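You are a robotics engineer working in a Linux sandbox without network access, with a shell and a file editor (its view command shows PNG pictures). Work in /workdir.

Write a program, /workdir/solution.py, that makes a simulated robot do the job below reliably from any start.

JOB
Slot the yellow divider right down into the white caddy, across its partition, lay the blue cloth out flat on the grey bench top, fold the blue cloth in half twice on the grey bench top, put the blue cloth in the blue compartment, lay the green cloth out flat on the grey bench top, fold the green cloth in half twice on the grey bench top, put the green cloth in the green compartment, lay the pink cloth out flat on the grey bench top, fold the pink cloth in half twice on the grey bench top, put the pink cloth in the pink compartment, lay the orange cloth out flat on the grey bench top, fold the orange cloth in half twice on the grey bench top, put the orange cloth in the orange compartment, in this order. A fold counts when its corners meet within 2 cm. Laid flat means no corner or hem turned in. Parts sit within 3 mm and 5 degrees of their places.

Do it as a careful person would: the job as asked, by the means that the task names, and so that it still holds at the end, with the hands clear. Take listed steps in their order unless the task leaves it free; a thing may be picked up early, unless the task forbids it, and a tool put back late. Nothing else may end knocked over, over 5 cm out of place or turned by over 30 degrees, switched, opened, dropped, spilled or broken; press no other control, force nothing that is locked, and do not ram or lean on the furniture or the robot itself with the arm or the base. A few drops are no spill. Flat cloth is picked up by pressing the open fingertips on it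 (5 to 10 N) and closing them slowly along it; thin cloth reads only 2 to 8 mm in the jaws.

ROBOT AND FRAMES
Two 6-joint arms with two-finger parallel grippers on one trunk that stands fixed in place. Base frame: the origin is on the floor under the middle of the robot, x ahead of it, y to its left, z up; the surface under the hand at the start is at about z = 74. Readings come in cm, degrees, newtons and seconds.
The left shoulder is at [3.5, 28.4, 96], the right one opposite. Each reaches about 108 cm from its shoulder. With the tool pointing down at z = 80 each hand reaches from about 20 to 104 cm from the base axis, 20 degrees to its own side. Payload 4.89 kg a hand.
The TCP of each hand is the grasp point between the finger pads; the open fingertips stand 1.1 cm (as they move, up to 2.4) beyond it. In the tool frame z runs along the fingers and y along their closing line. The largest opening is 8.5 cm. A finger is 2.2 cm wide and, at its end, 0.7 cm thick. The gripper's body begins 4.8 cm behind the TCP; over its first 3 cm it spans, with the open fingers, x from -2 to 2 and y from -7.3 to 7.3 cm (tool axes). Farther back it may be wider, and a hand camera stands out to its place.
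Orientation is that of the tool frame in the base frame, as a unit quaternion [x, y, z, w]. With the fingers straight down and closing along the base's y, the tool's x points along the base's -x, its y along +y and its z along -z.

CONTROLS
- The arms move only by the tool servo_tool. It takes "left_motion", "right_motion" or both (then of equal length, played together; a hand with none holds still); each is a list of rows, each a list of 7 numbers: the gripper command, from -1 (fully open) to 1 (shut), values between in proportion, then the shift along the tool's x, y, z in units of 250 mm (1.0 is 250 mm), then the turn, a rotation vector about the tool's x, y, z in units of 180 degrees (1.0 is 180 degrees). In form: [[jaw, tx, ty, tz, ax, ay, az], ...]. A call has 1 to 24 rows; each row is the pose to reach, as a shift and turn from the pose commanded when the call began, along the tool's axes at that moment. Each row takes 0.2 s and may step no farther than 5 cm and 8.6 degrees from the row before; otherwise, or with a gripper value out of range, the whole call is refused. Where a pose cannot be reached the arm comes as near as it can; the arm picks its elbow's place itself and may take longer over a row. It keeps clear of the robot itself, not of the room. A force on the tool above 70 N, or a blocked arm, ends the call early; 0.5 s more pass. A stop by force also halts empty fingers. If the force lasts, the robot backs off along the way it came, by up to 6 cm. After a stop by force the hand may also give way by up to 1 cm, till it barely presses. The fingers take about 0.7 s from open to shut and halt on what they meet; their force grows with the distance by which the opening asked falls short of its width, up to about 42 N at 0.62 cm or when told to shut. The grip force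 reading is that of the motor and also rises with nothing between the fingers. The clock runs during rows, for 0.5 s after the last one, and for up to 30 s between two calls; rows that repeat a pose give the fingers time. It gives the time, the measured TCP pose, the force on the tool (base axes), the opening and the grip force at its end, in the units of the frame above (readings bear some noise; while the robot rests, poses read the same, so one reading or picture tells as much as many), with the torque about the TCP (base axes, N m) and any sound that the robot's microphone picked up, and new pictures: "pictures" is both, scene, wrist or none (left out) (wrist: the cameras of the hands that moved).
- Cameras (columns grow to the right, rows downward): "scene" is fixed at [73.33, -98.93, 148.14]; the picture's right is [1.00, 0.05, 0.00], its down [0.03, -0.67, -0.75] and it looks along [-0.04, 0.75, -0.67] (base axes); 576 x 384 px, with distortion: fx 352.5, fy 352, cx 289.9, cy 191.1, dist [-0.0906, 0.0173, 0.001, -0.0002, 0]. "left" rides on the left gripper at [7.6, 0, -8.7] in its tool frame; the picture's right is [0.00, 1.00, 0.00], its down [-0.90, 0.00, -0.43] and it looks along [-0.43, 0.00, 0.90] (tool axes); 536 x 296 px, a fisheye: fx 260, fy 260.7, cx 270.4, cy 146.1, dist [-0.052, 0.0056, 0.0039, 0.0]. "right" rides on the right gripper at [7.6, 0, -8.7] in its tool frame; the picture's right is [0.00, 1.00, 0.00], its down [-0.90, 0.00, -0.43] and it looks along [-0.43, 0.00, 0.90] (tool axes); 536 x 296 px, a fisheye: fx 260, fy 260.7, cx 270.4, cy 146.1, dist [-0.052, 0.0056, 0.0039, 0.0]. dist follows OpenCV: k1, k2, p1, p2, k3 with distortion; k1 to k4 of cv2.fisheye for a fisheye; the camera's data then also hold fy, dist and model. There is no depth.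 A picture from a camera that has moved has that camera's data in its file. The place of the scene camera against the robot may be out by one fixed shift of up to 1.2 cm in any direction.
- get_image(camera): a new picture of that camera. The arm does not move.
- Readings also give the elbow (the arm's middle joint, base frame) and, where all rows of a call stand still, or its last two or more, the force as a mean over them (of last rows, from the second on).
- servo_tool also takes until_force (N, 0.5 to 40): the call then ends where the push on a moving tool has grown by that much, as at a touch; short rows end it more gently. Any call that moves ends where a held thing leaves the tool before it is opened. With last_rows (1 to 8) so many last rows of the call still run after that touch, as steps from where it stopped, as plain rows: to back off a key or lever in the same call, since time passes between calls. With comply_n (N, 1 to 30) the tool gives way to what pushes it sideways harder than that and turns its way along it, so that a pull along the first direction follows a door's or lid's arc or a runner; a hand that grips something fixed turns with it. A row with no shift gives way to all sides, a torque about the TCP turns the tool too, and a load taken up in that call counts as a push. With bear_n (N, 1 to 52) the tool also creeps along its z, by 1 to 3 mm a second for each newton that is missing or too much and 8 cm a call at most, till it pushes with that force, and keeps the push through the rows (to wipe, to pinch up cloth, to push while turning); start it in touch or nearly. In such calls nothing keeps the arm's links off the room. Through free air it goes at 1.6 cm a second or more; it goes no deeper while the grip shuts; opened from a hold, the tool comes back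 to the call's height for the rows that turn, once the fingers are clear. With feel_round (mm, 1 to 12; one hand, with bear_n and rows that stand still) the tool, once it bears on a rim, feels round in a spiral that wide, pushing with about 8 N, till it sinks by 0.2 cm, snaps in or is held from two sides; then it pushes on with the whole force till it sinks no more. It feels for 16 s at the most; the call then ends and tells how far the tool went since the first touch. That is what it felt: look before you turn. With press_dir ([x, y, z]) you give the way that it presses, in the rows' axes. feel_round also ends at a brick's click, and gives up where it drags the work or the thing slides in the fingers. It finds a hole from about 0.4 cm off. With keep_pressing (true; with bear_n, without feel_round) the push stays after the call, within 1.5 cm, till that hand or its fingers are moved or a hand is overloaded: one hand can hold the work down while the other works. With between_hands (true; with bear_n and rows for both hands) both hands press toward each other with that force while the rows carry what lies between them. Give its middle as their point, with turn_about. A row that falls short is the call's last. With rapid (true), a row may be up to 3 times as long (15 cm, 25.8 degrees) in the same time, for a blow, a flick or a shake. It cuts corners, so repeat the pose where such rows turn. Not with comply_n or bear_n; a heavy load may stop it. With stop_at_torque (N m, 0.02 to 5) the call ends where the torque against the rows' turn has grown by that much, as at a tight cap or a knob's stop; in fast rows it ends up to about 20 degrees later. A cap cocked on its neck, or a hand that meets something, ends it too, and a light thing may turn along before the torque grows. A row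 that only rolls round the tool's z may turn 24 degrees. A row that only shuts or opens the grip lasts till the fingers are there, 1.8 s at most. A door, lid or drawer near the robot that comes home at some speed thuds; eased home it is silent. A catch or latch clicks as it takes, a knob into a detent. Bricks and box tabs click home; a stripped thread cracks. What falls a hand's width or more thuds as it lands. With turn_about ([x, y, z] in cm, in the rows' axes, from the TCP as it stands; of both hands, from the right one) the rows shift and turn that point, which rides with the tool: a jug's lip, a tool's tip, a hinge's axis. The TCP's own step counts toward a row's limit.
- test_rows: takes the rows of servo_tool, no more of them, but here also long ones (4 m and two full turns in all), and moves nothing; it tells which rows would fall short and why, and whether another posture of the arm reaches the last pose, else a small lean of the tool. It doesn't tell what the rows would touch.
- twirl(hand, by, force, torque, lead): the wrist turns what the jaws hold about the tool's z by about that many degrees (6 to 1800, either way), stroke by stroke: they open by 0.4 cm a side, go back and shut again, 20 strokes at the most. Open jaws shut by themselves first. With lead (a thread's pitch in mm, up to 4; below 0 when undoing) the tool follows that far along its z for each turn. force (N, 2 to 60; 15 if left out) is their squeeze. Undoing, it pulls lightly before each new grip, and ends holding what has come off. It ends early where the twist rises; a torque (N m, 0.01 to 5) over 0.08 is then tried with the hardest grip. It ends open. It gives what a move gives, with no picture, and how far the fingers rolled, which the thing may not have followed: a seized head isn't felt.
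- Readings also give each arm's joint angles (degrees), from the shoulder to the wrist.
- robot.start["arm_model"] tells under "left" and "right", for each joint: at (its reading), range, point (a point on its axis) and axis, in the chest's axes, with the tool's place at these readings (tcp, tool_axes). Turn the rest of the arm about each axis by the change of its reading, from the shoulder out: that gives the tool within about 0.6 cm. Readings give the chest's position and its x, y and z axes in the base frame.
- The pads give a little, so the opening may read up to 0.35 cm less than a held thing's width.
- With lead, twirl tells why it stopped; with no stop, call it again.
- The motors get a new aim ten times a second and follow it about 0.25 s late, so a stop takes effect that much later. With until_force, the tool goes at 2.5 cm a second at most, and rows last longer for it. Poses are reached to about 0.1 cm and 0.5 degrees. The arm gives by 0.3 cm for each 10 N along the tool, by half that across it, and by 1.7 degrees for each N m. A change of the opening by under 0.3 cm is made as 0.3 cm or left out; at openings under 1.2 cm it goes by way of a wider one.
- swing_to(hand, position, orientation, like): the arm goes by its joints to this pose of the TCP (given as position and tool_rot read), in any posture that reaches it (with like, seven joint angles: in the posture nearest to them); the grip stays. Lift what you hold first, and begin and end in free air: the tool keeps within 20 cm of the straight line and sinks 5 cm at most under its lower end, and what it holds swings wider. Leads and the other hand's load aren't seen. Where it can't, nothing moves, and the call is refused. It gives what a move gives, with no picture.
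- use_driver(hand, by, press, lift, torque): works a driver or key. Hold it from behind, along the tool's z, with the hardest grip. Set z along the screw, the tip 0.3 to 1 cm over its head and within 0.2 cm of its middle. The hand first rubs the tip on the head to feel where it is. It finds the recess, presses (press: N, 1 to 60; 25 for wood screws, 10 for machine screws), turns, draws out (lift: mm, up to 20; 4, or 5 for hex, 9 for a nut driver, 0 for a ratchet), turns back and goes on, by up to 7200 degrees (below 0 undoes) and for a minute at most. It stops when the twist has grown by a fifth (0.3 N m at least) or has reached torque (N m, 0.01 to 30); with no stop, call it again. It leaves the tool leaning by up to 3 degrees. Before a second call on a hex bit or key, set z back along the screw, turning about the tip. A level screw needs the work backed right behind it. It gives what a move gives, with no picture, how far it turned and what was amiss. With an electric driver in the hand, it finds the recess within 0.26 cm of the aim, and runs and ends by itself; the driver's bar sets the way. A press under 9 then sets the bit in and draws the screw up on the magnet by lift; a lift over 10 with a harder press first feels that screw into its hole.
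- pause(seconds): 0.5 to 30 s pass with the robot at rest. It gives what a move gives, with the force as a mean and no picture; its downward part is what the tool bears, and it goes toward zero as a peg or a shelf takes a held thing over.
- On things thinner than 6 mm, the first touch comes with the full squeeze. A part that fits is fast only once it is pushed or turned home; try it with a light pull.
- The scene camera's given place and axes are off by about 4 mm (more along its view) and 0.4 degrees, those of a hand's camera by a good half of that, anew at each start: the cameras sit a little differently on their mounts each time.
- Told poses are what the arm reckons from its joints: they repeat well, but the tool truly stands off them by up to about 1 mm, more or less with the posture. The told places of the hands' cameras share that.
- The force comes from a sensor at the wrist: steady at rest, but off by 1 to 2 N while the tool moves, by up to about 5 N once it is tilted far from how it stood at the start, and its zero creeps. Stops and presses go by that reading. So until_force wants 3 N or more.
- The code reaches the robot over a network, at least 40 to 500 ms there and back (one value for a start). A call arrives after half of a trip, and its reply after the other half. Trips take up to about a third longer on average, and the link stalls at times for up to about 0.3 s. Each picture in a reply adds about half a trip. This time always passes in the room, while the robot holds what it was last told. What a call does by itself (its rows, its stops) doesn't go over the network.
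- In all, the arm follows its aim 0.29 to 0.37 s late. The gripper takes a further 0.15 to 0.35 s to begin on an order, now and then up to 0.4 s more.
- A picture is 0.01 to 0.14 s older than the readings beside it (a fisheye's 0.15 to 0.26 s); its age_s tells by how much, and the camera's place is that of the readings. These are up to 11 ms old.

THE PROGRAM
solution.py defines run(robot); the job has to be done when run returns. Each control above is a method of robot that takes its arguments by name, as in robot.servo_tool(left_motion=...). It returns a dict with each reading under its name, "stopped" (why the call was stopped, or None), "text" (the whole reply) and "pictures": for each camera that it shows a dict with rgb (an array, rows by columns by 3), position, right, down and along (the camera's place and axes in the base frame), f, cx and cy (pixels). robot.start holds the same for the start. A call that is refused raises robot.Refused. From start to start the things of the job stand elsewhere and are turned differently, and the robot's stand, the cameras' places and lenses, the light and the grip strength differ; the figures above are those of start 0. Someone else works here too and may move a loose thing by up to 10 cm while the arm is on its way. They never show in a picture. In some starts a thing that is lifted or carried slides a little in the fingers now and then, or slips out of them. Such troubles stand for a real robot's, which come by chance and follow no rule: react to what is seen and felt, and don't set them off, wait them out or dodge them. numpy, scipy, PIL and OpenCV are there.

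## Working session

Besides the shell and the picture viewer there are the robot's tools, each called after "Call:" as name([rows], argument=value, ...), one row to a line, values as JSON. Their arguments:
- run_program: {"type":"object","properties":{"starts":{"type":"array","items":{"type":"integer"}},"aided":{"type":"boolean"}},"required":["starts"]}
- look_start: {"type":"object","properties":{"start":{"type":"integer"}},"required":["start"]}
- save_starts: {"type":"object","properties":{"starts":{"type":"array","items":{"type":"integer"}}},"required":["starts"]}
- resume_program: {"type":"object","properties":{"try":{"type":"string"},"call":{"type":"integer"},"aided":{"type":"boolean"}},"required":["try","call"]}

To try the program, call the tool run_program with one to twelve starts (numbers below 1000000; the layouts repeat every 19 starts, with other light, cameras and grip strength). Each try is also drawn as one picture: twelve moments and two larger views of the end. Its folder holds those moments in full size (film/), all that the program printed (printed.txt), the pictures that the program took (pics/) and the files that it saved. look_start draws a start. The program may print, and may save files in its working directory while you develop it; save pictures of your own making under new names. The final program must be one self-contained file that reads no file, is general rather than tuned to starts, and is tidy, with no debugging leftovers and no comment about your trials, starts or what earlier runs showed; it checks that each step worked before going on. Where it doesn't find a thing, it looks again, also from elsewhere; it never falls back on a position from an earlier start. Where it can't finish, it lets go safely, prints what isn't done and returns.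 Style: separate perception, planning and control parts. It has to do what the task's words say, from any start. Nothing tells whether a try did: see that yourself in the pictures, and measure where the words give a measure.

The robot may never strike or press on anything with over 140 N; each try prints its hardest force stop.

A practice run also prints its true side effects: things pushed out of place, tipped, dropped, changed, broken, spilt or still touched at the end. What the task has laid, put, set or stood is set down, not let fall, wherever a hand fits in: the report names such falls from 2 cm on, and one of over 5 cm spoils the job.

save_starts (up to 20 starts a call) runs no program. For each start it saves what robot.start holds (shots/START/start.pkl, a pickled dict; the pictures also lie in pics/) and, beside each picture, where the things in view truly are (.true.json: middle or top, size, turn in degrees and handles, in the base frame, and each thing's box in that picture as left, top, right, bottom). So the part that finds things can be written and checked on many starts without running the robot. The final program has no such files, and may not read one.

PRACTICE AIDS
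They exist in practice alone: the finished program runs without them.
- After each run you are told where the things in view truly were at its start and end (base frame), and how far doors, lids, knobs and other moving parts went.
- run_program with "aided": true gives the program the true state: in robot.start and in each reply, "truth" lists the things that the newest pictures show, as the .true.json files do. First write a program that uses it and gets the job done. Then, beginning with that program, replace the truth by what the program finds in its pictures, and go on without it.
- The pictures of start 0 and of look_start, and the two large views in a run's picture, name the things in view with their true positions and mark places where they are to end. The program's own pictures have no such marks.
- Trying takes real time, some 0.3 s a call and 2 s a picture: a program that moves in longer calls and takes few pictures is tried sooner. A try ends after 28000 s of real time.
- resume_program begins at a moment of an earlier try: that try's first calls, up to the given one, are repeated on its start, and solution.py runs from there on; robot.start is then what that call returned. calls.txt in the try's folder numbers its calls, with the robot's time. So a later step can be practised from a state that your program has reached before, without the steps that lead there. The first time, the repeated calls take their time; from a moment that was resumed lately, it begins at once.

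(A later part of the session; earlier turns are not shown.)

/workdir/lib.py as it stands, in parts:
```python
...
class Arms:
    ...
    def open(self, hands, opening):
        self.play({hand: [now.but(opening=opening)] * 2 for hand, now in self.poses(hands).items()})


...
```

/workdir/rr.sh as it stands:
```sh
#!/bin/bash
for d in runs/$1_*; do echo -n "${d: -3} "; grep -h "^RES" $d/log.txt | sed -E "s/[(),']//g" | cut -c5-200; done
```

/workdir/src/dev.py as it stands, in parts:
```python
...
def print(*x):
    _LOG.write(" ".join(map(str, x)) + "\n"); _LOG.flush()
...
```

Call:
run_program(starts=[209,229,211,212,213,215,216,218,220,222,226,227], aided=true)

```text
start 209: the program ran to its end; ended at 207 s after 85 calls; force stops 0; side effects: none; picture: runs/041_start209/film.png
truly, at the start (base frame, cm): yellow divider middle [64.0, -21.0, 77.2], turned -90.0 degrees; blue cloth middle [54.8, 20.2, 75.8], its own corners [[59.8, 21.9, 74.1], [52.1, 24.3, 74.1], [45.1, 11.2, 74.3], [65.0, 14.9, 74.1]], 36% lying open; grey bench top top [70.0, -12.7, 74.0], turned -90.0 degrees; blue compartment top [55.6, -33.6, 74.4], turned -90.0 degrees; green cloth middle [74.4, 30.7, 75.7], its own corners [[78.0, 31.1, 74.1], [74.8, 24.8, 74.1], [80.7, 28.3, 77.3], [77.4, 41.4, 74.1]], 24% lying open; green compartment top [55.6, -50.4, 74.4], turned -90.0 degrees; pink cloth middle [86.8, 13.5, 75.4], its own corners [[82.6, 21.9, 74.1], [83.2, 12.2, 74.1], [92.4, 2.2, 74.1], [97.4, 11.3, 74.5]], 29% lying open; pink compartment top [72.4, -33.6, 74.4], turned -90.0 degrees; orange cloth middle [86.2, -12.5, 75.5], its own corners [[84.2, -3.5, 74.1], [90.4, -11.4, 74.1], [91.0, -22.7, 74.5], [74.4, -9.6, 74.1]], 38% lying open; orange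 compartment top [72.4, -50.4, 74.4], turned -90.0 degrees; white cloth caddy middle [64.0, -42.0, 76.0], turned -90.0 degrees; divider stand middle [64.0, -21.0, 75.1], turned -90.0 degrees
truly, at the end (base frame, cm): yellow divider middle [64.0, -21.0, 77.2], turned -90.0 degrees; blue cloth middle [56.0, -33.6, 74.9], its own corners [[50.0, -38.6, 75.8], [50.2, -38.9, 74.6], [49.9, -40.0, 74.8], [50.0, -39.7, 75.2]], 27% lying open; grey bench top top [70.0, -12.7, 74.0], turned -90.0 degrees; blue compartment top [55.6, -33.6, 74.4], turned -90.0 degrees; green cloth middle [74.4, 30.7, 75.7], its own corners [[78.0, 31.1, 74.1], [74.8, 24.8, 74.1], [80.7, 28.3, 77.3], [77.4, 41.4, 74.1]], 24% lying open; green compartment top [55.6, -50.4, 74.4], turned -90.0 degrees; pink cloth middle [86.8, 13.5, 75.3], its own corners [[82.6, 21.9, 74.1], [83.2, 12.2, 74.1], [92.4, 2.2, 74.1], [97.4, 11.3, 74.5]], 29% lying open; pink compartment top [72.4, -33.6, 74.4], turned -90.0 degrees; orange cloth middle [86.2, -12.5, 75.5], its own corners [[84.2, -3.5, 74.1], [90.4, -11.4, 74.1], [91.0, -22.7, 74.5], [74.4, -9.6, 74.1]], 38% lying open; orange compartment top [72.4, -50.4, 74.4], turned -90.0 degrees; divider stand middle [64.0, -21.0, 75.1], turned -90.0 degrees; white cloth caddy middle [64.0, -42.0, 76.0], turned -90.0 degrees

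start 229: the program ran to its end; ended at 222 s after 86 calls; force stops 0; side effects: none; picture: runs/041_start229/film.png
truly, at the start (base frame, cm): yellow divider middle [64.0, -16.0, 77.2], turned -90.0 degrees; blue cloth middle [54.8, 25.2, 75.8], its own corners [[59.8, 26.9, 74.1], [52.1, 29.3, 74.1], [45.1, 16.2, 74.3], [65.0, 19.9, 74.1]], 36% lying open; grey bench top top [70.0, -7.7, 74.0], turned -90.0 degrees; blue compartment top [55.6, -28.6, 74.4], turned -90.0 degrees; green cloth middle [74.2, 36.4, 75.7], its own corners [[77.2, 35.9, 74.1], [71.4, 27.7, 76.2], [79.7, 33.1, 78.0], [76.8, 47.6, 74.1]], 25% lying open; green compartment top [55.6, -45.4, 74.4], turned -90.0 degrees; pink cloth middle [90.0, 17.8, 75.4], its own corners [[85.2, 23.8, 74.1], [84.4, 16.0, 74.1], [97.6, 8.1, 74.1], [98.3, 11.3, 74.2]], 26% lying open; pink compartment top [72.4, -28.6, 74.4], turned -90.0 degrees; orange cloth middle [86.2, -7.5, 75.5], its own corners [[84.2, 1.5, 74.1], [90.4, -6.4, 74.1], [91.0, -17.7, 74.5], [74.4, -4.6, 74.1]], 38% lying open; orange compartment top [72.4, -45.4, 74.4], turned -90.0 degrees; divider stand middle [64.0, -16.0, 75.1], turned -90.0 degrees; white cloth caddy middle [64.0, -37.0, 76.0], turned -90.0 degrees
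truly, at the end (base frame, cm): yellow divider middle [64.0, -16.0, 77.2], turned -90.0 degrees; blue cloth middle [55.3, -29.2, 74.9], its own corners [[50.2, -35.3, 75.9], [49.2, -35.0, 75.2], [50.2, -35.7, 74.8], [50.4, -35.9, 75.6]], 26% lying open; grey bench top top [70.0, -7.7, 74.0], turned -90.0 degrees; blue compartment top [55.6, -28.6, 74.4], turned -90.0 degrees; green cloth middle [74.2, 36.4, 75.7], its own corners [[77.2, 35.9, 74.1], [71.4, 27.7, 76.2], [79.7, 33.1, 78.0], [76.8, 47.6, 74.1]], 25% lying open; green compartment top [55.6, -45.4, 74.4], turned -90.0 degrees; pink cloth middle [90.0, 17.8, 75.4], its own corners [[85.2, 23.8, 74.1], [84.4, 16.0, 74.1], [97.6, 8.1, 74.1], [98.3, 11.3, 74.2]], 26% lying open; pink compartment top [72.4, -28.6, 74.4], turned -90.0 degrees; orange cloth middle [86.2, -7.5, 75.5], its own corners [[84.2, 1.6, 74.1], [90.4, -6.4, 74.1], [91.0, -17.7, 74.5], [74.4, -4.6, 74.1]], 38% lying open; orange compartment top [72.4, -45.4, 74.4], turned -90.0 degrees; divider stand middle [64.0, -16.0, 75.1], turned -90.0 degrees; white cloth caddy middle [64.0, -37.0, 76.0], turned -90.0 degrees

start 211: the program ran to its end; ended at 193 s after 79 calls; force stops 0; side effects: none; picture: runs/041_start211/film.png
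truly, at the start (base frame, cm): yellow divider middle [59.0, -21.0, 77.2], turned -90.0 degrees; blue cloth middle [49.8, 20.2, 75.8], its own corners [[54.8, 21.9, 74.1], [47.1, 24.3, 74.1], [40.1, 11.2, 74.3], [60.0, 14.9, 74.1]], 36% lying open; grey bench top top [65.0, -12.7, 74.0], turned -90.0 degrees; blue compartment top [50.6, -33.6, 74.4], turned -90.0 degrees; green cloth middle [69.5, 30.8, 75.8], its own corners [[71.9, 30.5, 74.1], [69.9, 24.2, 74.3], [74.8, 31.1, 78.0], [73.6, 40.7, 74.1]], 22% lying open; green compartment top [50.6, -50.4, 74.4], turned -90.0 degrees; pink cloth middle [82.7, 11.2, 75.4], its own corners [[78.9, 18.0, 74.1], [79.5, 10.2, 74.1], [89.2, -0.3, 74.1], [80.2, 9.1, 75.0]], 22% lying open; pink compartment top [67.4, -33.6, 74.4], turned -90.0 degrees; orange cloth middle [81.2, -12.5, 75.5], its own corners [[79.2, -3.5, 74.1], [85.4, -11.4, 74.1], [86.0, -22.7, 74.5], [69.4, -9.6, 74.1]], 38% lying open; orange compartment top [67.4, -50.4, 74.4], turned -90.0 degrees; divider stand middle [59.0, -21.0, 75.1], turned -90.0 degrees; white cloth caddy middle [59.0, -42.0, 76.0], turned -90.0 degrees
truly, at the end (base frame, cm): yellow divider middle [59.0, -21.0, 77.2], turned -90.0 degrees; blue cloth middle [51.1, -34.4, 74.9], its own corners [[45.7, -40.0, 75.1], [44.9, -39.6, 75.3], [46.2, -42.3, 75.1], [46.1, -41.2, 75.1]], 27% lying open; grey bench top top [65.0, -12.7, 74.0], turned -90.0 degrees; blue compartment top [50.6, -33.6, 74.4], turned -90.0 degrees; green cloth middle [69.5, 30.8, 75.8], its own corners [[71.9, 30.5, 74.1], [69.9, 24.2, 74.3], [74.8, 31.1, 78.0], [73.6, 40.7, 74.1]], 22% lying open; green compartment top [50.6, -50.4, 74.4], turned -90.0 degrees; pink cloth middle [82.7, 11.2,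 75.4], its own corners [[78.9, 18.0, 74.1], [79.5, 10.2, 74.1], [89.2, -0.3, 74.1], [80.2, 9.1, 75.0]], 22% lying open; pink compartment top [67.4, -33.6, 74.4], turned -90.0 degrees; orange cloth middle [81.2, -12.5, 75.5], its own corners [[79.2, -3.5, 74.1], [85.4, -11.4, 74.1], [86.0, -22.7, 74.5], [69.4, -9.6, 74.1]], 38% lying open; orange compartment top [67.4, -50.4, 74.4], turned -90.0 degrees; divider stand middle [59.0, -21.0, 75.1], turned -90.0 degrees; white cloth caddy middle [59.0, -42.0, 76.0], turned -90.0 degrees

start 212: the program ran to its end; ended at 197 s after 79 calls; force stops 0; side effects: none; picture: runs/041_start212/film.png
truly, at the start (base frame, cm): yellow divider middle [49.0, -21.0, 77.2], turned -90.0 degrees; blue cloth middle [39.7, 20.2, 75.8], its own corners [[44.8, 21.9, 74.1], [37.1, 24.3, 74.1], [30.1, 11.2, 74.3], [50.0, 14.9, 74.1]], 36% lying open; grey bench top top [55.0, -12.7, 74.0], turned -90.0 degrees; blue compartment top [40.6, -33.6, 74.4], turned -90.0 degrees; green cloth middle [60.5, 28.4, 75.6], its own corners [[64.4, 20.8, 74.1], [68.2, 32.6, 75.7], [51.0, 37.6, 74.1], [49.9, 19.9, 76.7]], 46% lying open; green compartment top [40.6, -50.4, 74.4], turned -90.0 degrees; pink cloth middle [67.0, 11.4, 75.5], its own corners [[63.3, 19.5, 74.1], [63.6, 12.1, 74.1], [72.3, -0.1, 74.1], [75.3, 4.7, 74.8]], 24% lying open; pink compartment top [57.4, -33.6, 74.4], turned -90.0 degrees; orange cloth middle [71.2, -12.5, 75.5], its own corners [[69.2, -3.4, 74.1], [75.4, -11.4, 74.1], [76.0, -22.7, 74.5], [59.4, -9.6, 74.1]], 38% lying open; orange compartment top [57.4, -50.4, 74.4], turned -90.0 degrees; white cloth caddy middle [49.0, -42.0, 76.0], turned -90.0 degrees; divider stand middle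 [49.0, -21.0, 75.1], turned -90.0 degrees
truly, at the end (base frame, cm): yellow divider middle [49.0, -21.0, 77.2], turned -90.0 degrees; blue cloth middle [40.5, -34.3, 74.9], its own corners [[35.9, -40.4, 75.6], [34.5, -40.7, 75.1], [35.0, -41.7, 75.0], [35.3, -40.1, 75.1]], 27% lying open; grey bench top top [55.0, -12.7, 74.0], turned -90.0 degrees; blue compartment top [40.6, -33.6, 74.4], turned -90.0 degrees; green cloth middle [60.5, 28.4, 75.6], its own corners [[64.4, 20.8, 74.1], [68.2, 32.6, 75.7], [51.0, 37.7, 74.1], [49.9, 19.5, 76.7]], 47% lying open; green compartment top [40.6, -50.4, 74.4], turned -90.0 degrees; pink cloth middle [67.0, 11.3, 75.4], its own corners [[63.3, 19.5, 74.1], [63.6, 12.1, 74.1], [72.2, -0.1, 74.1], [74.9, 4.0, 74.8]], 24% lying open; pink compartment top [57.4, -33.6, 74.4], turned -90.0 degrees; orange cloth middle [71.2, -12.5, 75.5], its own corners [[69.2, -3.3, 74.1], [75.4, -11.4, 74.1], [76.0, -22.7, 74.5], [59.4, -9.6, 74.1]], 38% lying open; orange compartment top [57.4, -50.4, 74.4], turned -90.0 degrees; white cloth caddy middle [49.0, -42.0, 76.0], turned -90.0 degrees; divider stand middle [49.0, -21.0, 75.1], turned -90.0 degrees

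start 213: the program ran to its end; ended at 176 s after 79 calls; force stops 0; side effects: none; picture: runs/041_start213/film.png
truly, at the start (base frame, cm): yellow divider middle [54.0, -21.0, 77.2], turned -90.0 degrees; blue cloth middle [44.7, 20.2, 75.8], its own corners [[49.8, 21.9, 74.1], [42.1, 24.3, 74.1], [35.1, 11.2, 74.3], [55.0, 14.9, 74.1]], 36% lying open; grey bench top top [60.0, -12.7, 74.0], turned -90.0 degrees; blue compartment top [45.6, -33.6, 74.4], turned -90.0 degrees; green cloth middle [64.0, 30.7, 75.8], its own corners [[67.1, 31.2, 74.1], [64.9, 24.2, 74.1], [69.5, 27.5, 77.5], [69.0, 39.3, 74.1]], 23% lying open; green compartment top [45.6, -50.4, 74.4], turned -90.0 degrees; pink cloth middle [78.2, 12.8, 75.4], its own corners [[73.9, 19.5, 74.1], [71.7, 11.4, 74.1], [84.6, 2.1, 74.1], [87.1, 7.4, 74.5]], 29% lying open; pink compartment top [62.4, -33.6, 74.4], turned -90.0 degrees; orange cloth middle [76.2, -12.5, 75.5], its own corners [[74.2, -3.4, 74.1], [80.4, -11.4, 74.1], [81.0, -22.7, 74.5], [64.4, -9.6, 74.1]], 38% lying open; orange compartment top [62.4, -50.4, 74.4], turned -90.0 degrees; white cloth caddy middle [54.0, -42.0, 76.0], turned -90.0 degrees; divider stand middle [54.0, -21.0, 75.1], turned -90.0 degrees
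truly, at the end (base frame, cm): yellow divider middle [54.0, -21.0, 77.2], turned -90.0 degrees; blue cloth middle [46.1, -34.4, 75.0], its own corners [[41.6, -41.0, 76.2], [40.7, -38.8, 75.0], [42.0, -42.0, 74.5], [41.4, -41.6, 74.5]], 28% lying open; grey bench top top [60.0, -12.7, 74.0], turned -90.0 degrees; blue compartment top [45.6, -33.6, 74.4], turned -90.0 degrees; green cloth middle [64.0, 30.7, 75.8], its own corners [[67.1, 31.2, 74.1], [64.9, 24.2, 74.1], [69.5, 27.5, 77.5], [69.0, 39.3, 74.1]], 23% lying open; green compartment top [45.6, -50.4, 74.4], turned -90.0 degrees; pink cloth middle [78.3, 12.8, 75.3], its own corners [[73.9, 19.5, 74.1], [71.6, 11.5, 74.1], [84.6, 2.1, 74.1], [87.2, 7.4, 74.5]], 29% lying open; pink compartment top [62.4, -33.6, 74.4], turned -90.0 degrees; orange cloth middle [76.2, -12.5, 75.5], its own corners [[74.2, -3.4, 74.1], [80.4, -11.4, 74.1], [81.0, -22.7, 74.5], [64.4, -9.6, 74.1]], 38% lying open; orange compartment top [62.4, -50.4, 74.4], turned -90.0 degrees; divider stand middle [54.0, -21.0, 75.1], turned -90.0 degrees; white cloth caddy middle [54.0, -42.0, 76.0], turned -90.0 degrees

start 215: the program ran to its end; ended at 201 s after 86 calls; force stops 0; side effects: none; picture: runs/041_start215/film.png
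truly, at the start (base frame, cm): yellow divider middle [64.0, -11.0, 77.2], turned -90.0 degrees; blue cloth middle [54.8, 30.2, 75.8], its own corners [[59.8, 31.9, 74.1], [52.1, 34.3, 74.1], [45.1, 21.2, 74.3], [65.0, 24.9, 74.1]], 36% lying open; grey bench top top [70.0, -2.7, 74.0], turned -90.0 degrees; blue compartment top [55.6, -23.6, 74.4], turned -90.0 degrees; green cloth middle [74.6, 41.8, 75.8], its own corners [[77.4, 41.0, 74.1], [74.8, 34.7, 75.9], [80.1, 39.5, 77.0], [76.5, 53.4, 74.1]], 23% lying open; green compartment top [55.6, -40.4, 74.4], turned -90.0 degrees; pink cloth middle [87.3, 23.2, 75.5], its own corners [[83.5, 29.7, 74.1], [82.3, 21.4, 74.1], [92.1, 11.0, 74.1], [97.1, 23.5, 74.5]], 30% lying open; pink compartment top [72.4, -23.6, 74.4], turned -90.0 degrees; orange cloth middle [86.2, -2.5, 75.5], its own corners [[84.2, 6.5, 74.1], [90.4, -1.4, 74.1], [91.0, -12.7, 74.5], [74.4, 0.4, 74.1]], 38% lying open; orange compartment top [72.4, -40.4, 74.4], turned -90.0 degrees; divider stand middle [64.0, -11.0, 75.1], turned -90.0 degrees; white cloth caddy middle [64.0, -32.0, 76.0], turned -90.0 degrees
truly, at the end (base frame, cm): yellow divider middle [64.0, -11.0, 77.2], turned -90.0 degrees; blue cloth middle [56.1, -24.0, 75.2], its own corners [[50.9, -29.8, 75.4], [54.7, -29.2, 74.8], [49.5, -30.3, 74.5], [50.7, -30.3, 75.1]], 26% lying open; grey bench top top [70.0, -2.7, 74.0], turned -90.0 degrees; blue compartment top [55.6, -23.6, 74.4], turned -90.0 degrees; green cloth middle [74.6, 41.8, 75.8], its own corners [[77.4, 41.0, 74.1], [74.8, 34.7, 75.9], [80.1, 39.5, 77.0], [76.5, 53.4, 74.1]], 23% lying open; green compartment top [55.6, -40.4, 74.4], turned -90.0 degrees; pink cloth middle [87.3, 23.2, 75.5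], its own corners [[83.5, 29.7, 74.1], [82.3, 21.4, 74.1], [92.1, 11.0, 74.1], [97.1, 23.5, 74.5]], 30% lying open; pink compartment top [72.4, -23.6, 74.4], turned -90.0 degrees; orange cloth middle [86.2, -2.5, 75.5], its own corners [[84.2, 6.5, 74.1], [90.4, -1.4, 74.1], [91.0, -12.7, 74.5], [74.4, 0.4, 74.1]], 38% lying open; orange compartment top [72.4, -40.4, 74.4], turned -90.0 degrees; divider stand middle [64.0, -11.0, 75.1], turned -90.0 degrees; white cloth caddy middle [64.0, -32.0, 76.0], turned -90.0 degrees

start 216: the program ran to its end; ended at 176 s after 79 calls; force stops 0; side effects: none; picture: runs/041_start216/film.png
truly, at the start (base frame, cm): yellow divider middle [69.0, -21.0, 77.2], turned -90.0 degrees; blue cloth middle [59.8, 20.2, 75.8], its own corners [[64.8, 21.9, 74.1], [57.1, 24.3, 74.1], [50.1, 11.2, 74.3], [70.0, 14.9, 74.1]], 36% lying open; grey bench top top [75.0, -12.7, 74.0], turned -90.0 degrees; blue compartment top [60.6, -33.6, 74.4], turned -90.0 degrees; green cloth middle [78.9, 31.6, 75.9], its own corners [[82.5, 31.7, 74.1], [79.4, 25.6, 77.6], [84.2, 27.3, 76.5], [82.5, 41.9, 74.1]], 23% lying open; green compartment top [60.6, -50.4, 74.4], turned -90.0 degrees; pink cloth middle [89.5, 9.6, 75.3], its own corners [[85.5, 15.8, 74.3], [85.7, 7.3, 74.1], [94.9, -1.4, 74.1], [100.4, 7.4, 74.3]], 29% lying open; pink compartment top [77.4, -33.6, 74.4], turned -90.0 degrees; orange cloth middle [91.2, -12.5, 75.5], its own corners [[89.2, -3.5, 74.1], [95.4, -11.4, 74.1], [96.0, -22.7, 74.5], [79.4, -9.6, 74.1]], 38% lying open; orange compartment top [77.4, -50.4, 74.4], turned -90.0 degrees; white cloth caddy middle [69.0, -42.0, 76.0], turned -90.0 degrees; divider stand middle [69.0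, -21.0, 75.1], turned -90.0 degrees
truly, at the end (base frame, cm): yellow divider middle [69.0, -21.0, 77.2], turned -90.0 degrees; blue cloth middle [60.0, -33.1, 74.9], its own corners [[54.5, -26.7, 74.5], [54.0, -27.5, 75.5], [54.5, -27.0, 75.8], [54.8, -26.6, 74.6]], 26% lying open; grey bench top top [75.0, -12.7, 74.0], turned -90.0 degrees; blue compartment top [60.6, -33.6, 74.4], turned -90.0 degrees; green cloth middle [78.9, 31.6, 75.9], its own corners [[82.5, 31.7, 74.1], [79.4, 25.6, 77.6], [84.2, 27.3, 76.5], [82.5, 41.9, 74.1]], 23% lying open; green compartment top [60.6, -50.4, 74.4], turned -90.0 degrees; pink cloth middle [89.5, 9.6, 75.3], its own corners [[85.5, 15.8, 74.3], [85.7, 7.3, 74.1], [94.9, -1.4, 74.1], [100.4, 7.4, 74.3]], 29% lying open; pink compartment top [77.4, -33.6, 74.4], turned -90.0 degrees; orange cloth middle [91.2, -12.5, 75.5], its own corners [[89.2, -3.4, 74.1], [95.4, -11.4, 74.1], [96.0, -22.7, 74.5], [79.4, -9.6, 74.1]], 38% lying open; orange compartment top [77.4, -50.4, 74.4], turned -90.0 degrees; white cloth caddy middle [69.0, -42.0, 76.0], turned -90.0 degrees; divider stand middle [69.0, -21.0, 75.1], turned -90.0 degrees

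start 218: the program ran to its end; ended at 192 s after 86 calls; force stops 0; side effects: none; picture: runs/041_start218/film.png
truly, at the start (base frame, cm): yellow divider middle [54.0, -16.0, 77.2], turned -90.0 degrees; blue cloth middle [44.8, 25.2, 75.8], its own corners [[49.8, 26.9, 74.1], [42.1, 29.3, 74.1], [35.1, 16.2, 74.3], [55.0, 19.9, 74.1]], 36% lying open; grey bench top top [60.0, -7.7, 74.0], turned -90.0 degrees; blue compartment top [45.6, -28.6, 74.4], turned -90.0 degrees; green cloth middle [63.8, 36.5, 75.6], its own corners [[67.5, 36.3, 74.1], [65.3, 29.6, 74.3], [69.4, 35.0, 77.9], [67.6, 46.0, 74.1]], 23% lying open; green compartment top [45.6, -45.4, 74.4], turned -90.0 degrees; pink cloth middle [76.7, 16.8, 75.6], its own corners [[73.0, 23.8, 74.1], [71.7, 15.9, 74.1], [82.7, 5.8, 74.1], [85.5, 11.7, 75.4]], 24% lying open; pink compartment top [62.4, -28.6, 74.4], turned -90.0 degrees; orange cloth middle [76.2, -7.5, 75.5], its own corners [[74.2, 1.5, 74.1], [80.4, -6.4, 74.1], [81.0, -17.7, 74.5], [64.4, -4.6, 74.1]], 38% lying open; orange compartment top [62.4, -45.4, 74.4], turned -90.0 degrees; white cloth caddy middle [54.0, -37.0, 76.0], turned -90.0 degrees; divider stand middle [54.0, -16.0, 75.1], turned -90.0 degrees
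truly, at the end (base frame, cm): yellow divider middle [54.0, -16.0, 77.2], turned -90.0 degrees; blue cloth middle [45.0, -29.2, 74.9], its own corners [[40.5, -35.9, 75.8], [39.2, -35.0, 75.0], [39.7, -35.7, 74.9], [39.7, -36.2, 75.6]], 26% lying open; grey bench top top [60.0, -7.7, 74.0], turned -90.0 degrees; blue compartment top [45.6, -28.6, 74.4], turned -90.0 degrees; green cloth middle [63.8, 36.5, 75.6], its own corners [[67.5, 36.3, 74.1], [65.3, 29.6, 74.3], [69.4, 35.0, 77.9], [67.6, 46.0, 74.1]], 23% lying open; green compartment top [45.6, -45.4, 74.4], turned -90.0 degrees; pink cloth middle [76.8, 16.9, 75.5], its own corners [[73.0, 23.8, 74.1], [71.5, 16.0, 74.1], [82.7, 5.8, 74.1], [85.6, 11.7, 75.2]], 24% lying open; pink compartment top [62.4, -28.6, 74.4], turned -90.0 degrees; orange cloth middle [76.2, -7.5, 75.5], its own corners [[74.2, 1.5, 74.1], [80.4, -6.4, 74.1], [81.0, -17.7, 74.5], [64.4, -4.6, 74.1]], 38% lying open; orange compartment top [62.4, -45.4, 74.4], turned -90.0 degrees; divider stand middle [54.0, -16.0, 75.1], turned -90.0 degrees; white cloth caddy middle [54.0, -37.0, 76.0], turned -90.0 degrees

start 220: the program ran to its end; ended at 184 s after 79 calls; force stops 0; side effects: none; picture: runs/041_start220/film.png
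truly, at the start (base frame, cm): yellow divider middle [64.0, -26.0, 77.2], turned -90.0 degrees; blue cloth middle [54.7, 15.2, 75.8], its own corners [[59.8, 16.9, 74.1], [52.1, 19.4, 74.1], [45.1, 6.2, 74.3], [65.0, 9.9, 74.1]], 36% lying open; grey bench top top [70.0, -17.7, 74.0], turned -90.0 degrees; blue compartment top [55.6, -38.6, 74.4], turned -90.0 degrees; green cloth middle [74.5, 26.7, 75.8], its own corners [[77.3, 26.2, 74.1], [75.3, 19.3, 74.4], [79.8, 23.8, 78.0], [75.1, 38.8, 74.1]], 23% lying open; green compartment top [55.6, -55.4, 74.4], turned -90.0 degrees; pink cloth middle [85.3, 7.6, 75.2], its own corners [[81.3, 14.0, 74.1], [80.4, 6.9, 74.1], [90.2, -4.0, 74.1], [94.1, 2.7, 75.3]], 25% lying open; pink compartment top [72.4, -38.6, 74.4], turned -90.0 degrees; orange cloth middle [86.2, -17.5, 75.5], its own corners [[84.2, -8.4, 74.1], [90.4, -16.4, 74.1], [91.0, -27.7, 74.5], [74.4, -14.6, 74.1]], 38% lying open; orange compartment top [72.4, -55.4, 74.4], turned -90.0 degrees; divider stand middle [64.0, -26.0, 75.1], turned -90.0 degrees; white cloth caddy middle [64.0, -47.0, 76.0], turned -90.0 degrees
truly, at the end (base frame, cm): yellow divider middle [64.0, -26.0, 77.2], turned -90.0 degrees; blue cloth middle [55.3, -39.4, 74.9], its own corners [[50.3, -45.6, 75.7], [47.8, -44.2, 75.4], [50.3, -46.4, 74.5], [50.2, -46.0, 75.6]], 28% lying open; grey bench top top [70.0, -17.7, 74.0], turned -90.0 degrees; blue compartment top [55.6, -38.6, 74.4], turned -90.0 degrees; green cloth middle [74.5, 26.7, 75.8], its own corners [[77.3, 26.2, 74.1], [75.3, 19.3, 74.4], [79.8, 23.8, 78.0], [75.1, 38.8, 74.1]], 23% lying open; green compartment top [55.6, -55.4, 74.4], turned -90.0 degrees; pink cloth middle [85.3, 7.6, 75.2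], its own corners [[81.3, 14.0, 74.1], [80.3, 7.0, 74.1], [90.2, -4.0, 74.1], [94.0, 2.4, 75.3]], 25% lying open; pink compartment top [72.4, -38.6, 74.4], turned -90.0 degrees; orange cloth middle [86.2, -17.5, 75.5], its own corners [[84.2, -8.4, 74.1], [90.4, -16.4, 74.1], [91.0, -27.7, 74.5], [74.4, -14.6, 74.1]], 38% lying open; orange compartment top [72.4, -55.4, 74.4], turned -90.0 degrees; divider stand middle [64.0, -26.0, 75.1], turned -90.0 degrees; white cloth caddy middle [64.0, -47.0, 76.0], turned -90.0 degrees

start 222: the program ran to its end; ended at 224 s after 85 calls; force stops 0; side effects: none; picture: runs/041_start222/film.png
truly, at the start (base frame, cm): yellow divider middle [69.0, -16.0, 77.2], turned -90.0 degrees; blue cloth middle [59.7, 25.2, 75.8], its own corners [[64.8, 26.9, 74.1], [57.1, 29.4, 74.1], [50.1, 16.2, 74.3], [70.0, 19.9, 74.1]], 36% lying open; grey bench top top [75.0, -7.7, 74.0], turned -90.0 degrees; blue compartment top [60.6, -28.6, 74.4], turned -90.0 degrees; green cloth middle [78.7, 36.3, 75.7], its own corners [[82.2, 36.0, 74.1], [80.5, 29.7, 74.4], [83.6, 34.7, 79.4], [82.6, 47.0, 74.1]], 27% lying open; green compartment top [60.6, -45.4, 74.4], turned -90.0 degrees; pink cloth middle [92.3, 18.5, 75.3], its own corners [[86.2, 22.8, 74.3], [85.2, 16.6, 74.1], [100.9, 10.0, 74.1], [101.8, 12.9, 74.2]], 27% lying open; pink compartment top [77.4, -28.6, 74.4], turned -90.0 degrees; orange cloth middle [91.2, -7.5, 75.5], its own corners [[89.2, 1.6, 74.1], [95.4, -6.4, 74.1], [96.0, -17.7, 74.5], [79.4, -4.6, 74.1]], 38% lying open; orange compartment top [77.4, -45.4, 74.4], turned -90.0 degrees; white cloth caddy middle [69.0, -37.0, 76.0], turned -90.0 degrees; divider stand middle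 [69.0, -16.0, 75.1], turned -90.0 degrees
truly, at the end (base frame, cm): yellow divider middle [69.0, -16.0, 77.2], turned -90.0 degrees; blue cloth middle [60.8, -28.7, 74.9], its own corners [[54.8, -34.6, 75.4], [54.8, -34.6, 74.9], [55.1, -35.2, 74.9], [54.9, -34.7, 75.2]], 26% lying open; grey bench top top [75.0, -7.7, 74.0], turned -90.0 degrees; blue compartment top [60.6, -28.6, 74.4], turned -90.0 degrees; green cloth middle [78.7, 36.3, 75.7], its own corners [[82.2, 36.0, 74.1], [80.5, 29.7, 74.4], [83.6, 34.7, 79.4], [82.6, 47.0, 74.1]], 27% lying open; green compartment top [60.6, -45.4, 74.4], turned -90.0 degrees; pink cloth middle [92.3, 18.5, 75.3], its own corners [[86.2, 22.8, 74.3], [85.2, 16.7, 74.1], [100.9, 10.0, 74.1], [101.8, 12.9, 74.2]], 27% lying open; pink compartment top [77.4, -28.6, 74.4], turned -90.0 degrees; orange cloth middle [91.2, -7.5, 75.5], its own corners [[89.2, 1.6, 74.1], [95.4, -6.4, 74.1], [96.0, -17.7, 74.5], [79.4, -4.6, 74.1]], 38% lying open; orange compartment top [77.4, -45.4, 74.4], turned -90.0 degrees; divider stand middle [69.0, -16.0, 75.1], turned -90.0 degrees; white cloth caddy middle [69.0, -37.0, 76.0], turned -90.0 degrees

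start 226: the program ran to its end; ended at 195 s after 85 calls; force stops 0; side effects: none; picture: runs/041_start226/film.png
truly, at the start (base frame, cm): yellow divider middle [54.0, -26.0, 77.2], turned -90.0 degrees; blue cloth middle [44.8, 15.2, 75.8], its own corners [[49.8, 16.9, 74.1], [42.1, 19.3, 74.1], [35.1, 6.2, 74.3], [55.0, 9.9, 74.1]], 36% lying open; grey bench top top [60.0, -17.7, 74.0], turned -90.0 degrees; blue compartment top [45.6, -38.6, 74.4], turned -90.0 degrees; green cloth middle [70.9, 23.4, 75.6], its own corners [[75.9, 22.5, 74.1], [68.7, 16.3, 74.1], [75.5, 20.4, 76.1], [79.1, 30.3, 74.1]], 25% lying open; green compartment top [45.6, -55.4, 74.4], turned -90.0 degrees; pink cloth middle [74.9, 4.0, 75.2], its own corners [[70.5, 10.0, 74.2], [66.8, 4.4, 74.1], [80.3, -7.6, 74.3], [82.1, -4.0, 74.2]], 28% lying open; pink compartment top [62.4, -38.6, 74.4], turned -90.0 degrees; orange cloth middle [76.2, -17.5, 75.5], its own corners [[74.2, -8.5, 74.1], [80.4, -16.4, 74.1], [81.0, -27.7, 74.5], [64.4, -14.6, 74.1]], 38% lying open; orange compartment top [62.4, -55.4, 74.4], turned -90.0 degrees; white cloth caddy middle [54.0, -47.0, 76.0], turned -90.0 degrees; divider stand middle [54.0, -26.0, 75.1], turned -90.0 degrees
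truly, at the end (base frame, cm): yellow divider middle [54.0, -26.0, 77.2], turned -90.0 degrees; blue cloth middle [45.6, -38.8, 74.9], its own corners [[40.4, -44.3, 75.8], [38.6, -43.7, 75.0], [39.2, -44.7, 74.6], [39.1, -44.2, 75.8]], 26% lying open; grey bench top top [60.0, -17.7, 74.0], turned -90.0 degrees; blue compartment top [45.6, -38.6, 74.4], turned -90.0 degrees; green cloth middle [70.9, 23.4, 75.6], its own corners [[75.9, 22.4, 74.1], [68.7, 16.3, 74.1], [75.5, 20.5, 76.2], [79.1, 30.3, 74.1]], 25% lying open; green compartment top [45.6, -55.4, 74.4], turned -90.0 degrees; pink cloth middle [74.9, 4.0, 75.1], its own corners [[70.5, 10.0, 74.2], [66.8, 4.5, 74.1], [80.3, -7.6, 74.3], [82.1, -4.0, 74.2]], 28% lying open; pink compartment top [62.4, -38.6, 74.4], turned -90.0 degrees; orange cloth middle [76.2, -17.5, 75.5], its own corners [[74.2, -8.5, 74.1], [80.4, -16.4, 74.1], [81.0, -27.7, 74.5], [64.4, -14.6, 74.1]], 38% lying open; orange compartment top [62.4, -55.4, 74.4], turned -90.0 degrees; white cloth caddy middle [54.0, -47.0, 76.0], turned -90.0 degrees; divider stand middle [54.0, -26.0, 75.1], turned -90.0 degrees

start 227: the program ran to its end; ended at 195 s after 80 calls; force stops 0; side effects: none; picture: runs/041_start227/film.png
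truly, at the start (base frame, cm): yellow divider middle [69.0, -31.0, 77.2], turned -90.0 degrees; blue cloth middle [59.8, 10.2, 75.8], its own corners [[64.8, 11.9, 74.1], [57.1, 14.4, 74.1], [50.1, 1.2, 74.3], [70.0, 4.9, 74.1]], 36% lying open; grey bench top top [75.0, -22.7, 74.0], turned -90.0 degrees; blue compartment top [60.6, -43.6, 74.4], turned -90.0 degrees; green cloth middle [78.9, 21.3, 75.7], its own corners [[82.6, 21.0, 74.1], [79.7, 14.3, 74.1], [84.7, 22.3, 79.0], [82.0, 32.5, 74.1]], 26% lying open; green compartment top [60.6, -60.4, 74.4], turned -90.0 degrees; pink cloth middle [90.8, 3.2, 75.5], its own corners [[84.7, 9.0, 74.5], [80.3, 3.9, 74.1], [98.4, -5.8, 74.1], [101.1, 4.2, 74.3]], 35% lying open; pink compartment top [77.4, -43.6, 74.4], turned -90.0 degrees; orange cloth middle [91.2, -22.5, 75.5], its own corners [[89.2, -13.4, 74.1], [95.4, -21.4, 74.1], [96.0, -32.7, 74.5], [79.5, -19.6, 74.1]], 38% lying open; orange compartment top [77.4, -60.4, 74.4], turned -90.0 degrees; divider stand middle [69.0, -31.0, 75.1], turned -90.0 degrees; white cloth caddy middle [69.0, -52.0, 76.0], turned -90.0 degrees
truly, at the end (base frame, cm): yellow divider middle [69.0, -31.0, 77.2], turned -90.0 degrees; blue cloth middle [61.1, -43.5, 74.8], its own corners [[54.7, -37.4, 74.5], [55.0, -38.4, 75.7], [54.7, -37.7, 75.2], [55.0, -37.4, 74.7]], 26% lying open; grey bench top top [75.0, -22.7, 74.0], turned -90.0 degrees; blue compartment top [60.6, -43.6, 74.4], turned -90.0 degrees; green cloth middle [78.9, 21.3, 75.7], its own corners [[82.6, 21.0, 74.1], [79.7, 14.3, 74.1], [84.7, 22.3, 79.0], [82.0, 32.5, 74.1]], 26% lying open; green compartment top [60.6, -60.4, 74.4], turned -90.0 degrees; pink cloth middle [90.8, 3.2, 75.4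], its own corners [[84.7, 9.0, 74.5], [80.1, 3.9, 74.1], [98.4, -5.8, 74.1], [101.1, 4.2, 74.3]], 35% lying open; pink compartment top [77.4, -43.6, 74.4], turned -90.0 degrees; orange cloth middle [91.2, -22.5, 75.5], its own corners [[89.2, -13.4, 74.1], [95.4, -21.4, 74.1], [96.0, -32.7, 74.5], [79.5, -19.6, 74.1]], 38% lying open; orange compartment top [77.4, -60.4, 74.4], turned -90.0 degrees; white cloth caddy middle [69.0, -52.0, 76.0], turned -90.0 degrees; divider stand middle [69.0, -31.0, 75.1], turned -90.0 degrees
```

```bash
cd /workdir && ./rr.sh 041
```

```text
209 d 64 0.32/0.35 bot 1 M 1.6 1.7 [-1.1 0.3 0.4][0.4 0.1 0.0] z[1.2 0.9 0.6 0.4] E0.0 top 1.6
    lay 3.6 0.49 0.43 M 1.4 1.8 [-0.2 0.8 1.2][0.2 0.3 0.4] z[1.9 1.2 0.8 0.6]
    push M 1.4 1.8 [-0.2 0.8 1.2][0.3 0.3 0.4] z[1.8 1.1 0.7 0.6]
    wigg M 1.3 1.7 [-0.2 0.8 1.1][0.2 0.3 0.4] z[1.8 1.2 0.7 0.6]
    end  M 1.4 1.7 [-0.3 0.8 1.1][0.2 0.3 0.4] z[1.8 1.2 0.8 0.6] 1.9 E-1.1 [0.5 -0.1]
211 d 58 0.80/0.27 bot 1 M 2.7 2.7 [-2.2 -0.0 0.5][0.1 -0.4 0.1] z[0.8 0.8 0.9 0.6] E-0.3 top 2.1
    lay 3.6 0.48 0.44 M 3.0 3.1 [0.7 1.8 2.9][-0.7 -1.0 -0.9] z[1.1 1.0 1.0 1.3]
    push M 3.0 3.1 [0.6 1.7 2.8][-0.7 -1.1 -1.1] z[1.1 1.1 1.0 1.3]
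    wigg M 3.0 3.0 [0.5 1.7 2.8][-0.8 -1.0 -1.0] z[1.1 1.0 1.0 1.3]
    end  M 3.0 3.0 [0.5 1.7 2.8][-0.8 -1.0 -1.0] z[1.1 1.1 1.1 1.3] 2.2 E1.7 [0.5 -0.9]
212 d 58 0.88/0.44 bot 1 M 1.1 1.4 [-0.9 -0.1 0.0][-0.1 -0.1 0.6] z[1.3 0.7 0.4 0.2] E-0.1 top 1.6
    lay 4.1 0.59 0.53 M 1.6 1.6 [-0.2 -0.6 1.0][-1.6 -0.9 -0.6] z[1.4 1.1 0.9 1.1]
    push M 1.6 1.6 [-0.3 -0.7 0.9][-1.5 -0.8 -0.6] z[1.5 1.1 1.0 1.1]
    wigg M 1.6 1.6 [-0.3 -0.7 0.9][-1.5 -0.8 -0.5] z[1.5 1.1 1.0 1.1]
    end  M 1.6 1.7 [-0.3 -0.6 1.0][-1.4 -0.8 -0.5] z[1.6 1.1 1.0 1.1] 2.5 E0.1 [-0.0 -0.7]
213 d 58 0.76/0.60 bot 1 M 1.4 2.3 [-0.9 -0.3 0.5][-0.1 0.5 -0.2] z[2.1 0.5 0.3 0.3] E-0.2 top 2.1
    lay 3.6 0.64 0.48 M 3.3 3.3 [2.5 2.9 3.3][-0.2 0.2 -0.3] z[2.1 0.6 0.5 1.0]
    push M 3.3 3.3 [2.4 2.9 3.2][-0.5 -0.1 -0.7] z[2.1 0.5 0.5 0.8]
    wigg M 3.3 3.3 [2.3 2.8 3.2][-0.4 -0.1 -0.6] z[2.1 0.6 0.5 0.9]
    end  M 3.5 3.5 [2.3 2.9 3.4][-0.6 -0.3 -0.8] z[2.2 0.5 0.5 1.0] 2.3 E2.0 [0.5 -0.9]
215 d 65 0.36/0.36 bot 1 M 2.3 2.4 [-0.7 0.3 -2.0][-0.7 -0.4 0.1] z[1.0 0.8 0.2 0.4] E-0.3 top 2.1
    lay 4.1 0.76 0.76 M 5.5 5.5 [0.3 0.6 0.5][3.8 4.3 5.5] z[1.3 1.0 0.5 0.9]
    push M 5.5 5.5 [0.6 0.9 0.9][4.0 4.2 5.4] z[1.2 1.0 0.5 0.9]
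    wigg M 5.5 5.5 [0.3 0.7 0.6][4.0 4.3 5.5] z[1.3 1.0 0.5 0.9]
    end  M 5.3 5.3 [0.2 0.7 0.6][3.8 4.1 5.3] z[1.4 1.1 0.5 0.8] 2.6 E-0.8 [0.5 -0.2]
216 d 58 0.36/0.43 bot 0 M 1.7 2.0 [-1.3 -1.2 -1.5][1.1 1.2 0.5] z[1.2 1.1 0.1 0.1] E0.6 top 1.7
    lay 3.6 0.32 0.32 M 1.3 1.6 [-0.9 -0.3 0.1][0.5 -0.1 -0.4] z[1.4 1.8 0.6 0.5]
    push M 1.3 1.6 [-0.8 -0.3 0.1][0.6 -0.0 -0.3] z[1.5 1.8 0.6 0.5]
    wigg M 1.3 1.6 [-0.8 -0.2 0.2][0.5 -0.0 -0.3] z[1.5 1.8 0.6 0.5]
    end  M 1.2 1.5 [-0.8 -0.3 0.1][0.5 -0.0 -0.3] z[1.5 1.8 0.6 0.5] 2.3 E-0.2 [-0.5 0.4]
218 d 65 0.40/0.40 bot 1 M 0.9 1.4 [0.4 0.5 0.2][0.8 0.7 0.3] z[1.2 0.9 0.3 0.1] E-0.4 top 1.8
    lay 4.1 0.72 0.64 M 1.6 1.7 [0.9 1.2 0.7][-1.4 -0.4 -0.5] z[1.7 1.7 0.9 1.1]
    push M 1.6 1.7 [0.8 1.1 0.6][-1.4 -0.5 -0.5] z[1.7 1.6 0.9 1.0]
    wigg M 1.5 1.6 [0.9 1.1 0.6][-1.3 -0.4 -0.5] z[1.7 1.6 0.9 1.1]
    end  M 1.6 1.8 [1.0 1.2 0.7][-1.3 -0.4 -0.5] z[1.8 1.6 0.9 1.0] 2.4 E-0.8 [-0.7 -0.6]
220 d 58 0.37/0.21 bot 1 M 1.5 1.8 [-0.6 0.2 0.6][0.9 0.2 0.1] z[1.2 1.5 0.2 0.1] E0.1 top 1.6
    lay 3.6 0.55 0.53 M 3.4 3.5 [1.6 1.8 2.2][-2.6 -2.5 -2.6] z[1.7 1.5 0.5 1.4]
    push M 3.3 3.4 [1.3 1.6 2.1][-2.3 -2.2 -2.5] z[1.7 1.6 0.5 1.6]
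    wigg M 3.3 3.4 [1.4 1.7 2.1][-2.6 -2.6 -2.6] z[1.7 1.6 0.5 1.4]
    end  M 3.3 3.4 [1.3 1.7 2.1][-2.5 -2.5 -2.6] z[1.7 1.6 0.5 1.4] 2.2 E2.3 [-0.4 -0.7]
222 d 64 0.36/0.36 bot 1 M 0.7 0.9 [-0.0 0.1 0.0][0.7 0.5 0.6] z[0.8 0.6 0.4 0.2] E-0.3 top 1.5
    lay 4.1 0.68 0.65 M 0.7 0.8 [0.0 0.1 0.6][0.0 -0.1 -0.2] z[1.4 1.2 0.9 0.9]
    push M 0.7 0.8 [-0.1 0.1 0.5][-0.0 0.0 -0.2] z[1.4 1.2 0.9 0.8]
    wigg M 0.7 0.8 [0.0 0.1 0.6][0.0 -0.1 -0.2] z[1.4 1.2 0.9 0.9]
    end  M 0.7 0.8 [0.0 0.1 0.6][0.0 -0.1 -0.2] z[1.4 1.2 0.9 0.9] 1.9 E-0.9 [0.2 -0.3]
226 d 63 0.48/0.41 bot 1 M 1.1 1.4 [-0.1 -0.1 0.4][-0.6 -0.1 0.3] z[1.2 1.0 0.3 0.2] E-0.4 top 1.6
    lay 3.6 0.63 0.55 M 1.8 2.0 [0.9 0.7 1.2][-1.6 -0.4 -0.5] z[1.7 1.7 0.6 1.0]
    push M 1.8 1.9 [0.8 0.7 1.1][-1.6 -0.4 -0.5] z[1.7 1.7 0.6 1.0]
    wigg M 1.8 2.0 [0.8 0.7 1.1][-1.6 -0.4 -0.5] z[1.8 1.7 0.6 1.0]
    end  M 1.9 2.1 [0.8 0.6 1.1][-1.7 -0.4 -0.5] z[1.8 1.8 0.6 1.0] 2.3 E0.4 [-0.0 -0.1]
227 d 59 0.27/0.23 bot 0 M 1.7 1.9 [-1.6 -0.9 -0.8][0.6 0.8 0.6] z[1.0 1.0 0.3 0.1] E-0.3 top 1.5
    lay 4.1 0.63 0.61 M 1.1 1.6 [-1.1 -0.3 -0.0][0.0 0.0 -0.3] z[1.6 1.2 0.7 0.5]
    push M 1.2 1.6 [-1.2 -0.4 -0.1][0.1 0.0 -0.3] z[1.6 1.3 0.7 0.5]
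    wigg M 1.1 1.6 [-1.1 -0.3 -0.0][0.0 0.0 -0.2] z[1.6 1.2 0.7 0.5]
    end  M 1.0 1.6 [-1.0 -0.3 -0.0][-0.3 0.0 -0.3] z[1.7 1.2 0.7 0.5] 1.9 E-1.2 [0.3 0.1]
229 d 65 0.39/0.36 bot 1 M 1.3 1.5 [0.2 0.6 -0.5][-0.4 -0.5 0.2] z[1.2 1.2 0.5 0.4] E0.1 top 1.9
    lay 4.1 0.83 0.83 M 1.5 1.6 [0.4 1.1 0.7][-0.8 -1.0 -0.9] z[2.1 1.8 0.8 1.3]
    push M 1.4 1.4 [0.3 0.9 0.7][-0.9 -1.0 -1.0] z[2.1 1.8 0.8 1.3]
    wigg M 1.6 1.6 [0.5 1.1 0.8][-0.9 -1.1 -0.9] z[2.0 1.7 0.7 1.2]
    end  M 1.5 1.6 [0.4 1.0 0.8][-1.0 -1.1 -1.0] z[1.9 1.6 0.8 1.2] 2.3 E0.5 [-0.2 -0.6]
```

```bash
cd /workdir
cp -r src old/src_041; python3 - <<'EOF'
from PIL import Image
import glob
a=Image.open('start0/pics/000_scene.png').convert('RGB')
fs=sorted(glob.glob('runs/041_start212/film/*'));print(fs[-4:])
b=Image.open(fs[8]).convert('RGB'); print(b.size)
b=b.resize((int(b.width*384/b.height),384))
im=Image.new('RGB',(a.width+b.width,384));im.paste(a,(0,0));im.paste(b,(a.width,0));im=im.resize((int(im.width*1.3),int(384*1.3)));im.save('v/a.png')
EOF
grep -n "class Stowing" -A22 old/src_035/p4_clothplan.py; grep -n "def stowings" -A22 old/src_035/p4_clothplan.py; grep -n "class TopView" -A48 src/p1_percep.py
```

```text
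['runs/041_start212/film/08_133s.png', 'runs/041_start212/film/09_153s.png', 'runs/041_start212/film/10_185s.png', 'runs/041_start212/film/11_197s.png']
(640, 400)
139:class Stowing(ClampedLaying):
140-    """Carries a folded cloth over the caddy's walls."""
141-
142-    def ascent(self, reach):
143-        clearance = DIVIDER_SIZE[2] + 3
144-        return [self.edge.at(-4, self.free), self.edge.at(-4, self.free + clearance), self.hanging(clearance)]
145-
146-    def descent(self):
147-        return [self.hanging(), *super().descent()]
148-
149-
150-@dataclass(frozen=True)
151-class Stroking:
152-    """How the hands go along tracks while they press on a cloth."""
153-    tracks: list
154-    course: list  # row by row: how far along, the tilt and the opening
155-
156-    def at(self, height, along, tilt, opening):
157-        return {hand: pose for track in self.tracks for hand, pose in track.at(along, height, tilt, opening).items()}
158-
159-    def approach(self):
160-        return [self.at(height, *self.course[0]) for height in (1.2, 0.7, 0.2)]
161-
374:def stowings(cloth, open_corner, goal, reach):
375-    """The ways to hang a folded cloth from its four own corners and lay it down about a goal."""
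376-    k = np.argmax(cloth.frame @ open_corner)
377-    way, diagonal = unit(cloth.frame[k] - cloth.frame[k - 2]), CLOTH_SIDE / np.sqrt(2)
378-    bite = BITE + 0.5
379-    place = at_height(cloth.frame[k] - bite * way, reach.bench_z)
380-    options = []
381-    for hand, quarter, corner, tilt in itertools.product(HANDS, (90, -90), (45, 135, 225, 315), (25, 10, 0)):
382-        yaw = wrap(heading(way) + quarter, about=reach.bearing(hand, place))
383-        edge = Track(place, way, {hand: yaw})
384-        by = wrap(goal.yaw + corner + quarter, about=reach.bearing(hand, goal.position)) - yaw
385-        track = edge.moved(goal.position, by, diagonal / 2 - bite - 0.4)
386-        options.append((abs(by) + abs(yaw) / 4 + norm(goal.position - reach.base[hand]) - 4 * tilt,
387-                        Stowing(edge.clamping(CLAMP_OPENING), track, diagonal - bite, 2, tilt, 1.0, edge)))
388-    return in_order(options)
389-
77:class TopView:
78-    """A picture redrawn on a level plane; the first index runs along x, the second along y."""
79-
80-    def __init__(self, view, z, centre, half, cell):
81-        self.cell = cell
82-        self.origin = np.asarray(centre, float)[:2] - half
83-        steps = np.arange(int(round(2 * half / cell)) + 1) * cell
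84-        self.xy = self.origin + np.stack(np.meshgrid(steps, steps, indexing="ij"), -1)
85-        pixels = view.project(at_height(self.xy, z))
86-        self.seen = view.sees(pixels) & ~view.behind_fingers(pixels)
87-        self.rgb = cv2.GaussianBlur(view.sample(pixels), (0, 0), 0.8) * view.sees(pixels)[..., None]
88-        self.hsv = cv2.cvtColor(self.rgb, cv2.COLOR_RGB2HSV)
89-
90-    def mask(self, colour):
91-        return has_colour(self.hsv, colour)
92-
93-    def read(self, layer, points):
94-        index = np.moveaxis((np.asarray(points) - self.origin) / self.cell, -1, 0)
95-        return ndimage.map_coordinates(layer.astype(np.float32), index, order=1)
96-
97-    def filled(self, polygon):
98-        points = np.round((polygon - self.origin) / self.cell).astype(np.int32)[:, ::-1]
99-        return cv2.fillPoly(np.zeros(self.seen.shape, np.uint8), [points.copy()], 1) > 0
100-
101-    def outlines(self, mask, least_area):
102-        """The outlines of a mask's patches in the base frame: anticlockwise, the largest first."""
103-        contours, _ = cv2.findContours(mask.astype(np.uint8), cv2.RETR_EXTERNAL, cv2.CHAIN_APPROX_NONE)
104-        found = [self.origin + c[:, 0, ::-1] * self.cell for c in contours
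105-                 if cv2.contourArea(c) * self.cell ** 2 >= least_area]
106-        return sorted((p if area(p) > 0 else p[::-1] for p in found), key=area, reverse=True)
107-
108-
109-def area(polygon):
110-    return float(cross(polygon, np.roll(polygon, -1, 0)).sum() / 2)
111-
112-
113-def centroid(polygon):
114-    following = np.roll(polygon, -1, 0)
115-    return ((polygon + following) * cross(polygon, following)[:, None]).sum(0) / (6 * area(polygon))
116-
117-
118-def bounding_box(points):
119-    """Middle, yaw of the long side, length and width of the smallest rectangle round the points."""
120-    centre, (a, b), yaw = cv2.minAreaRect(np.asarray(points, np.float32))
121-    return np.array(centre), (yaw if a >= b else yaw + 90), max(a, b), min(a, b)
122-
123-
124-def depth_inside(polygon, point):
125-    return cv2.pointPolygonTest(np.asarray(polygon, np.float32), (float(point[0]), float(point[1])), True)
```

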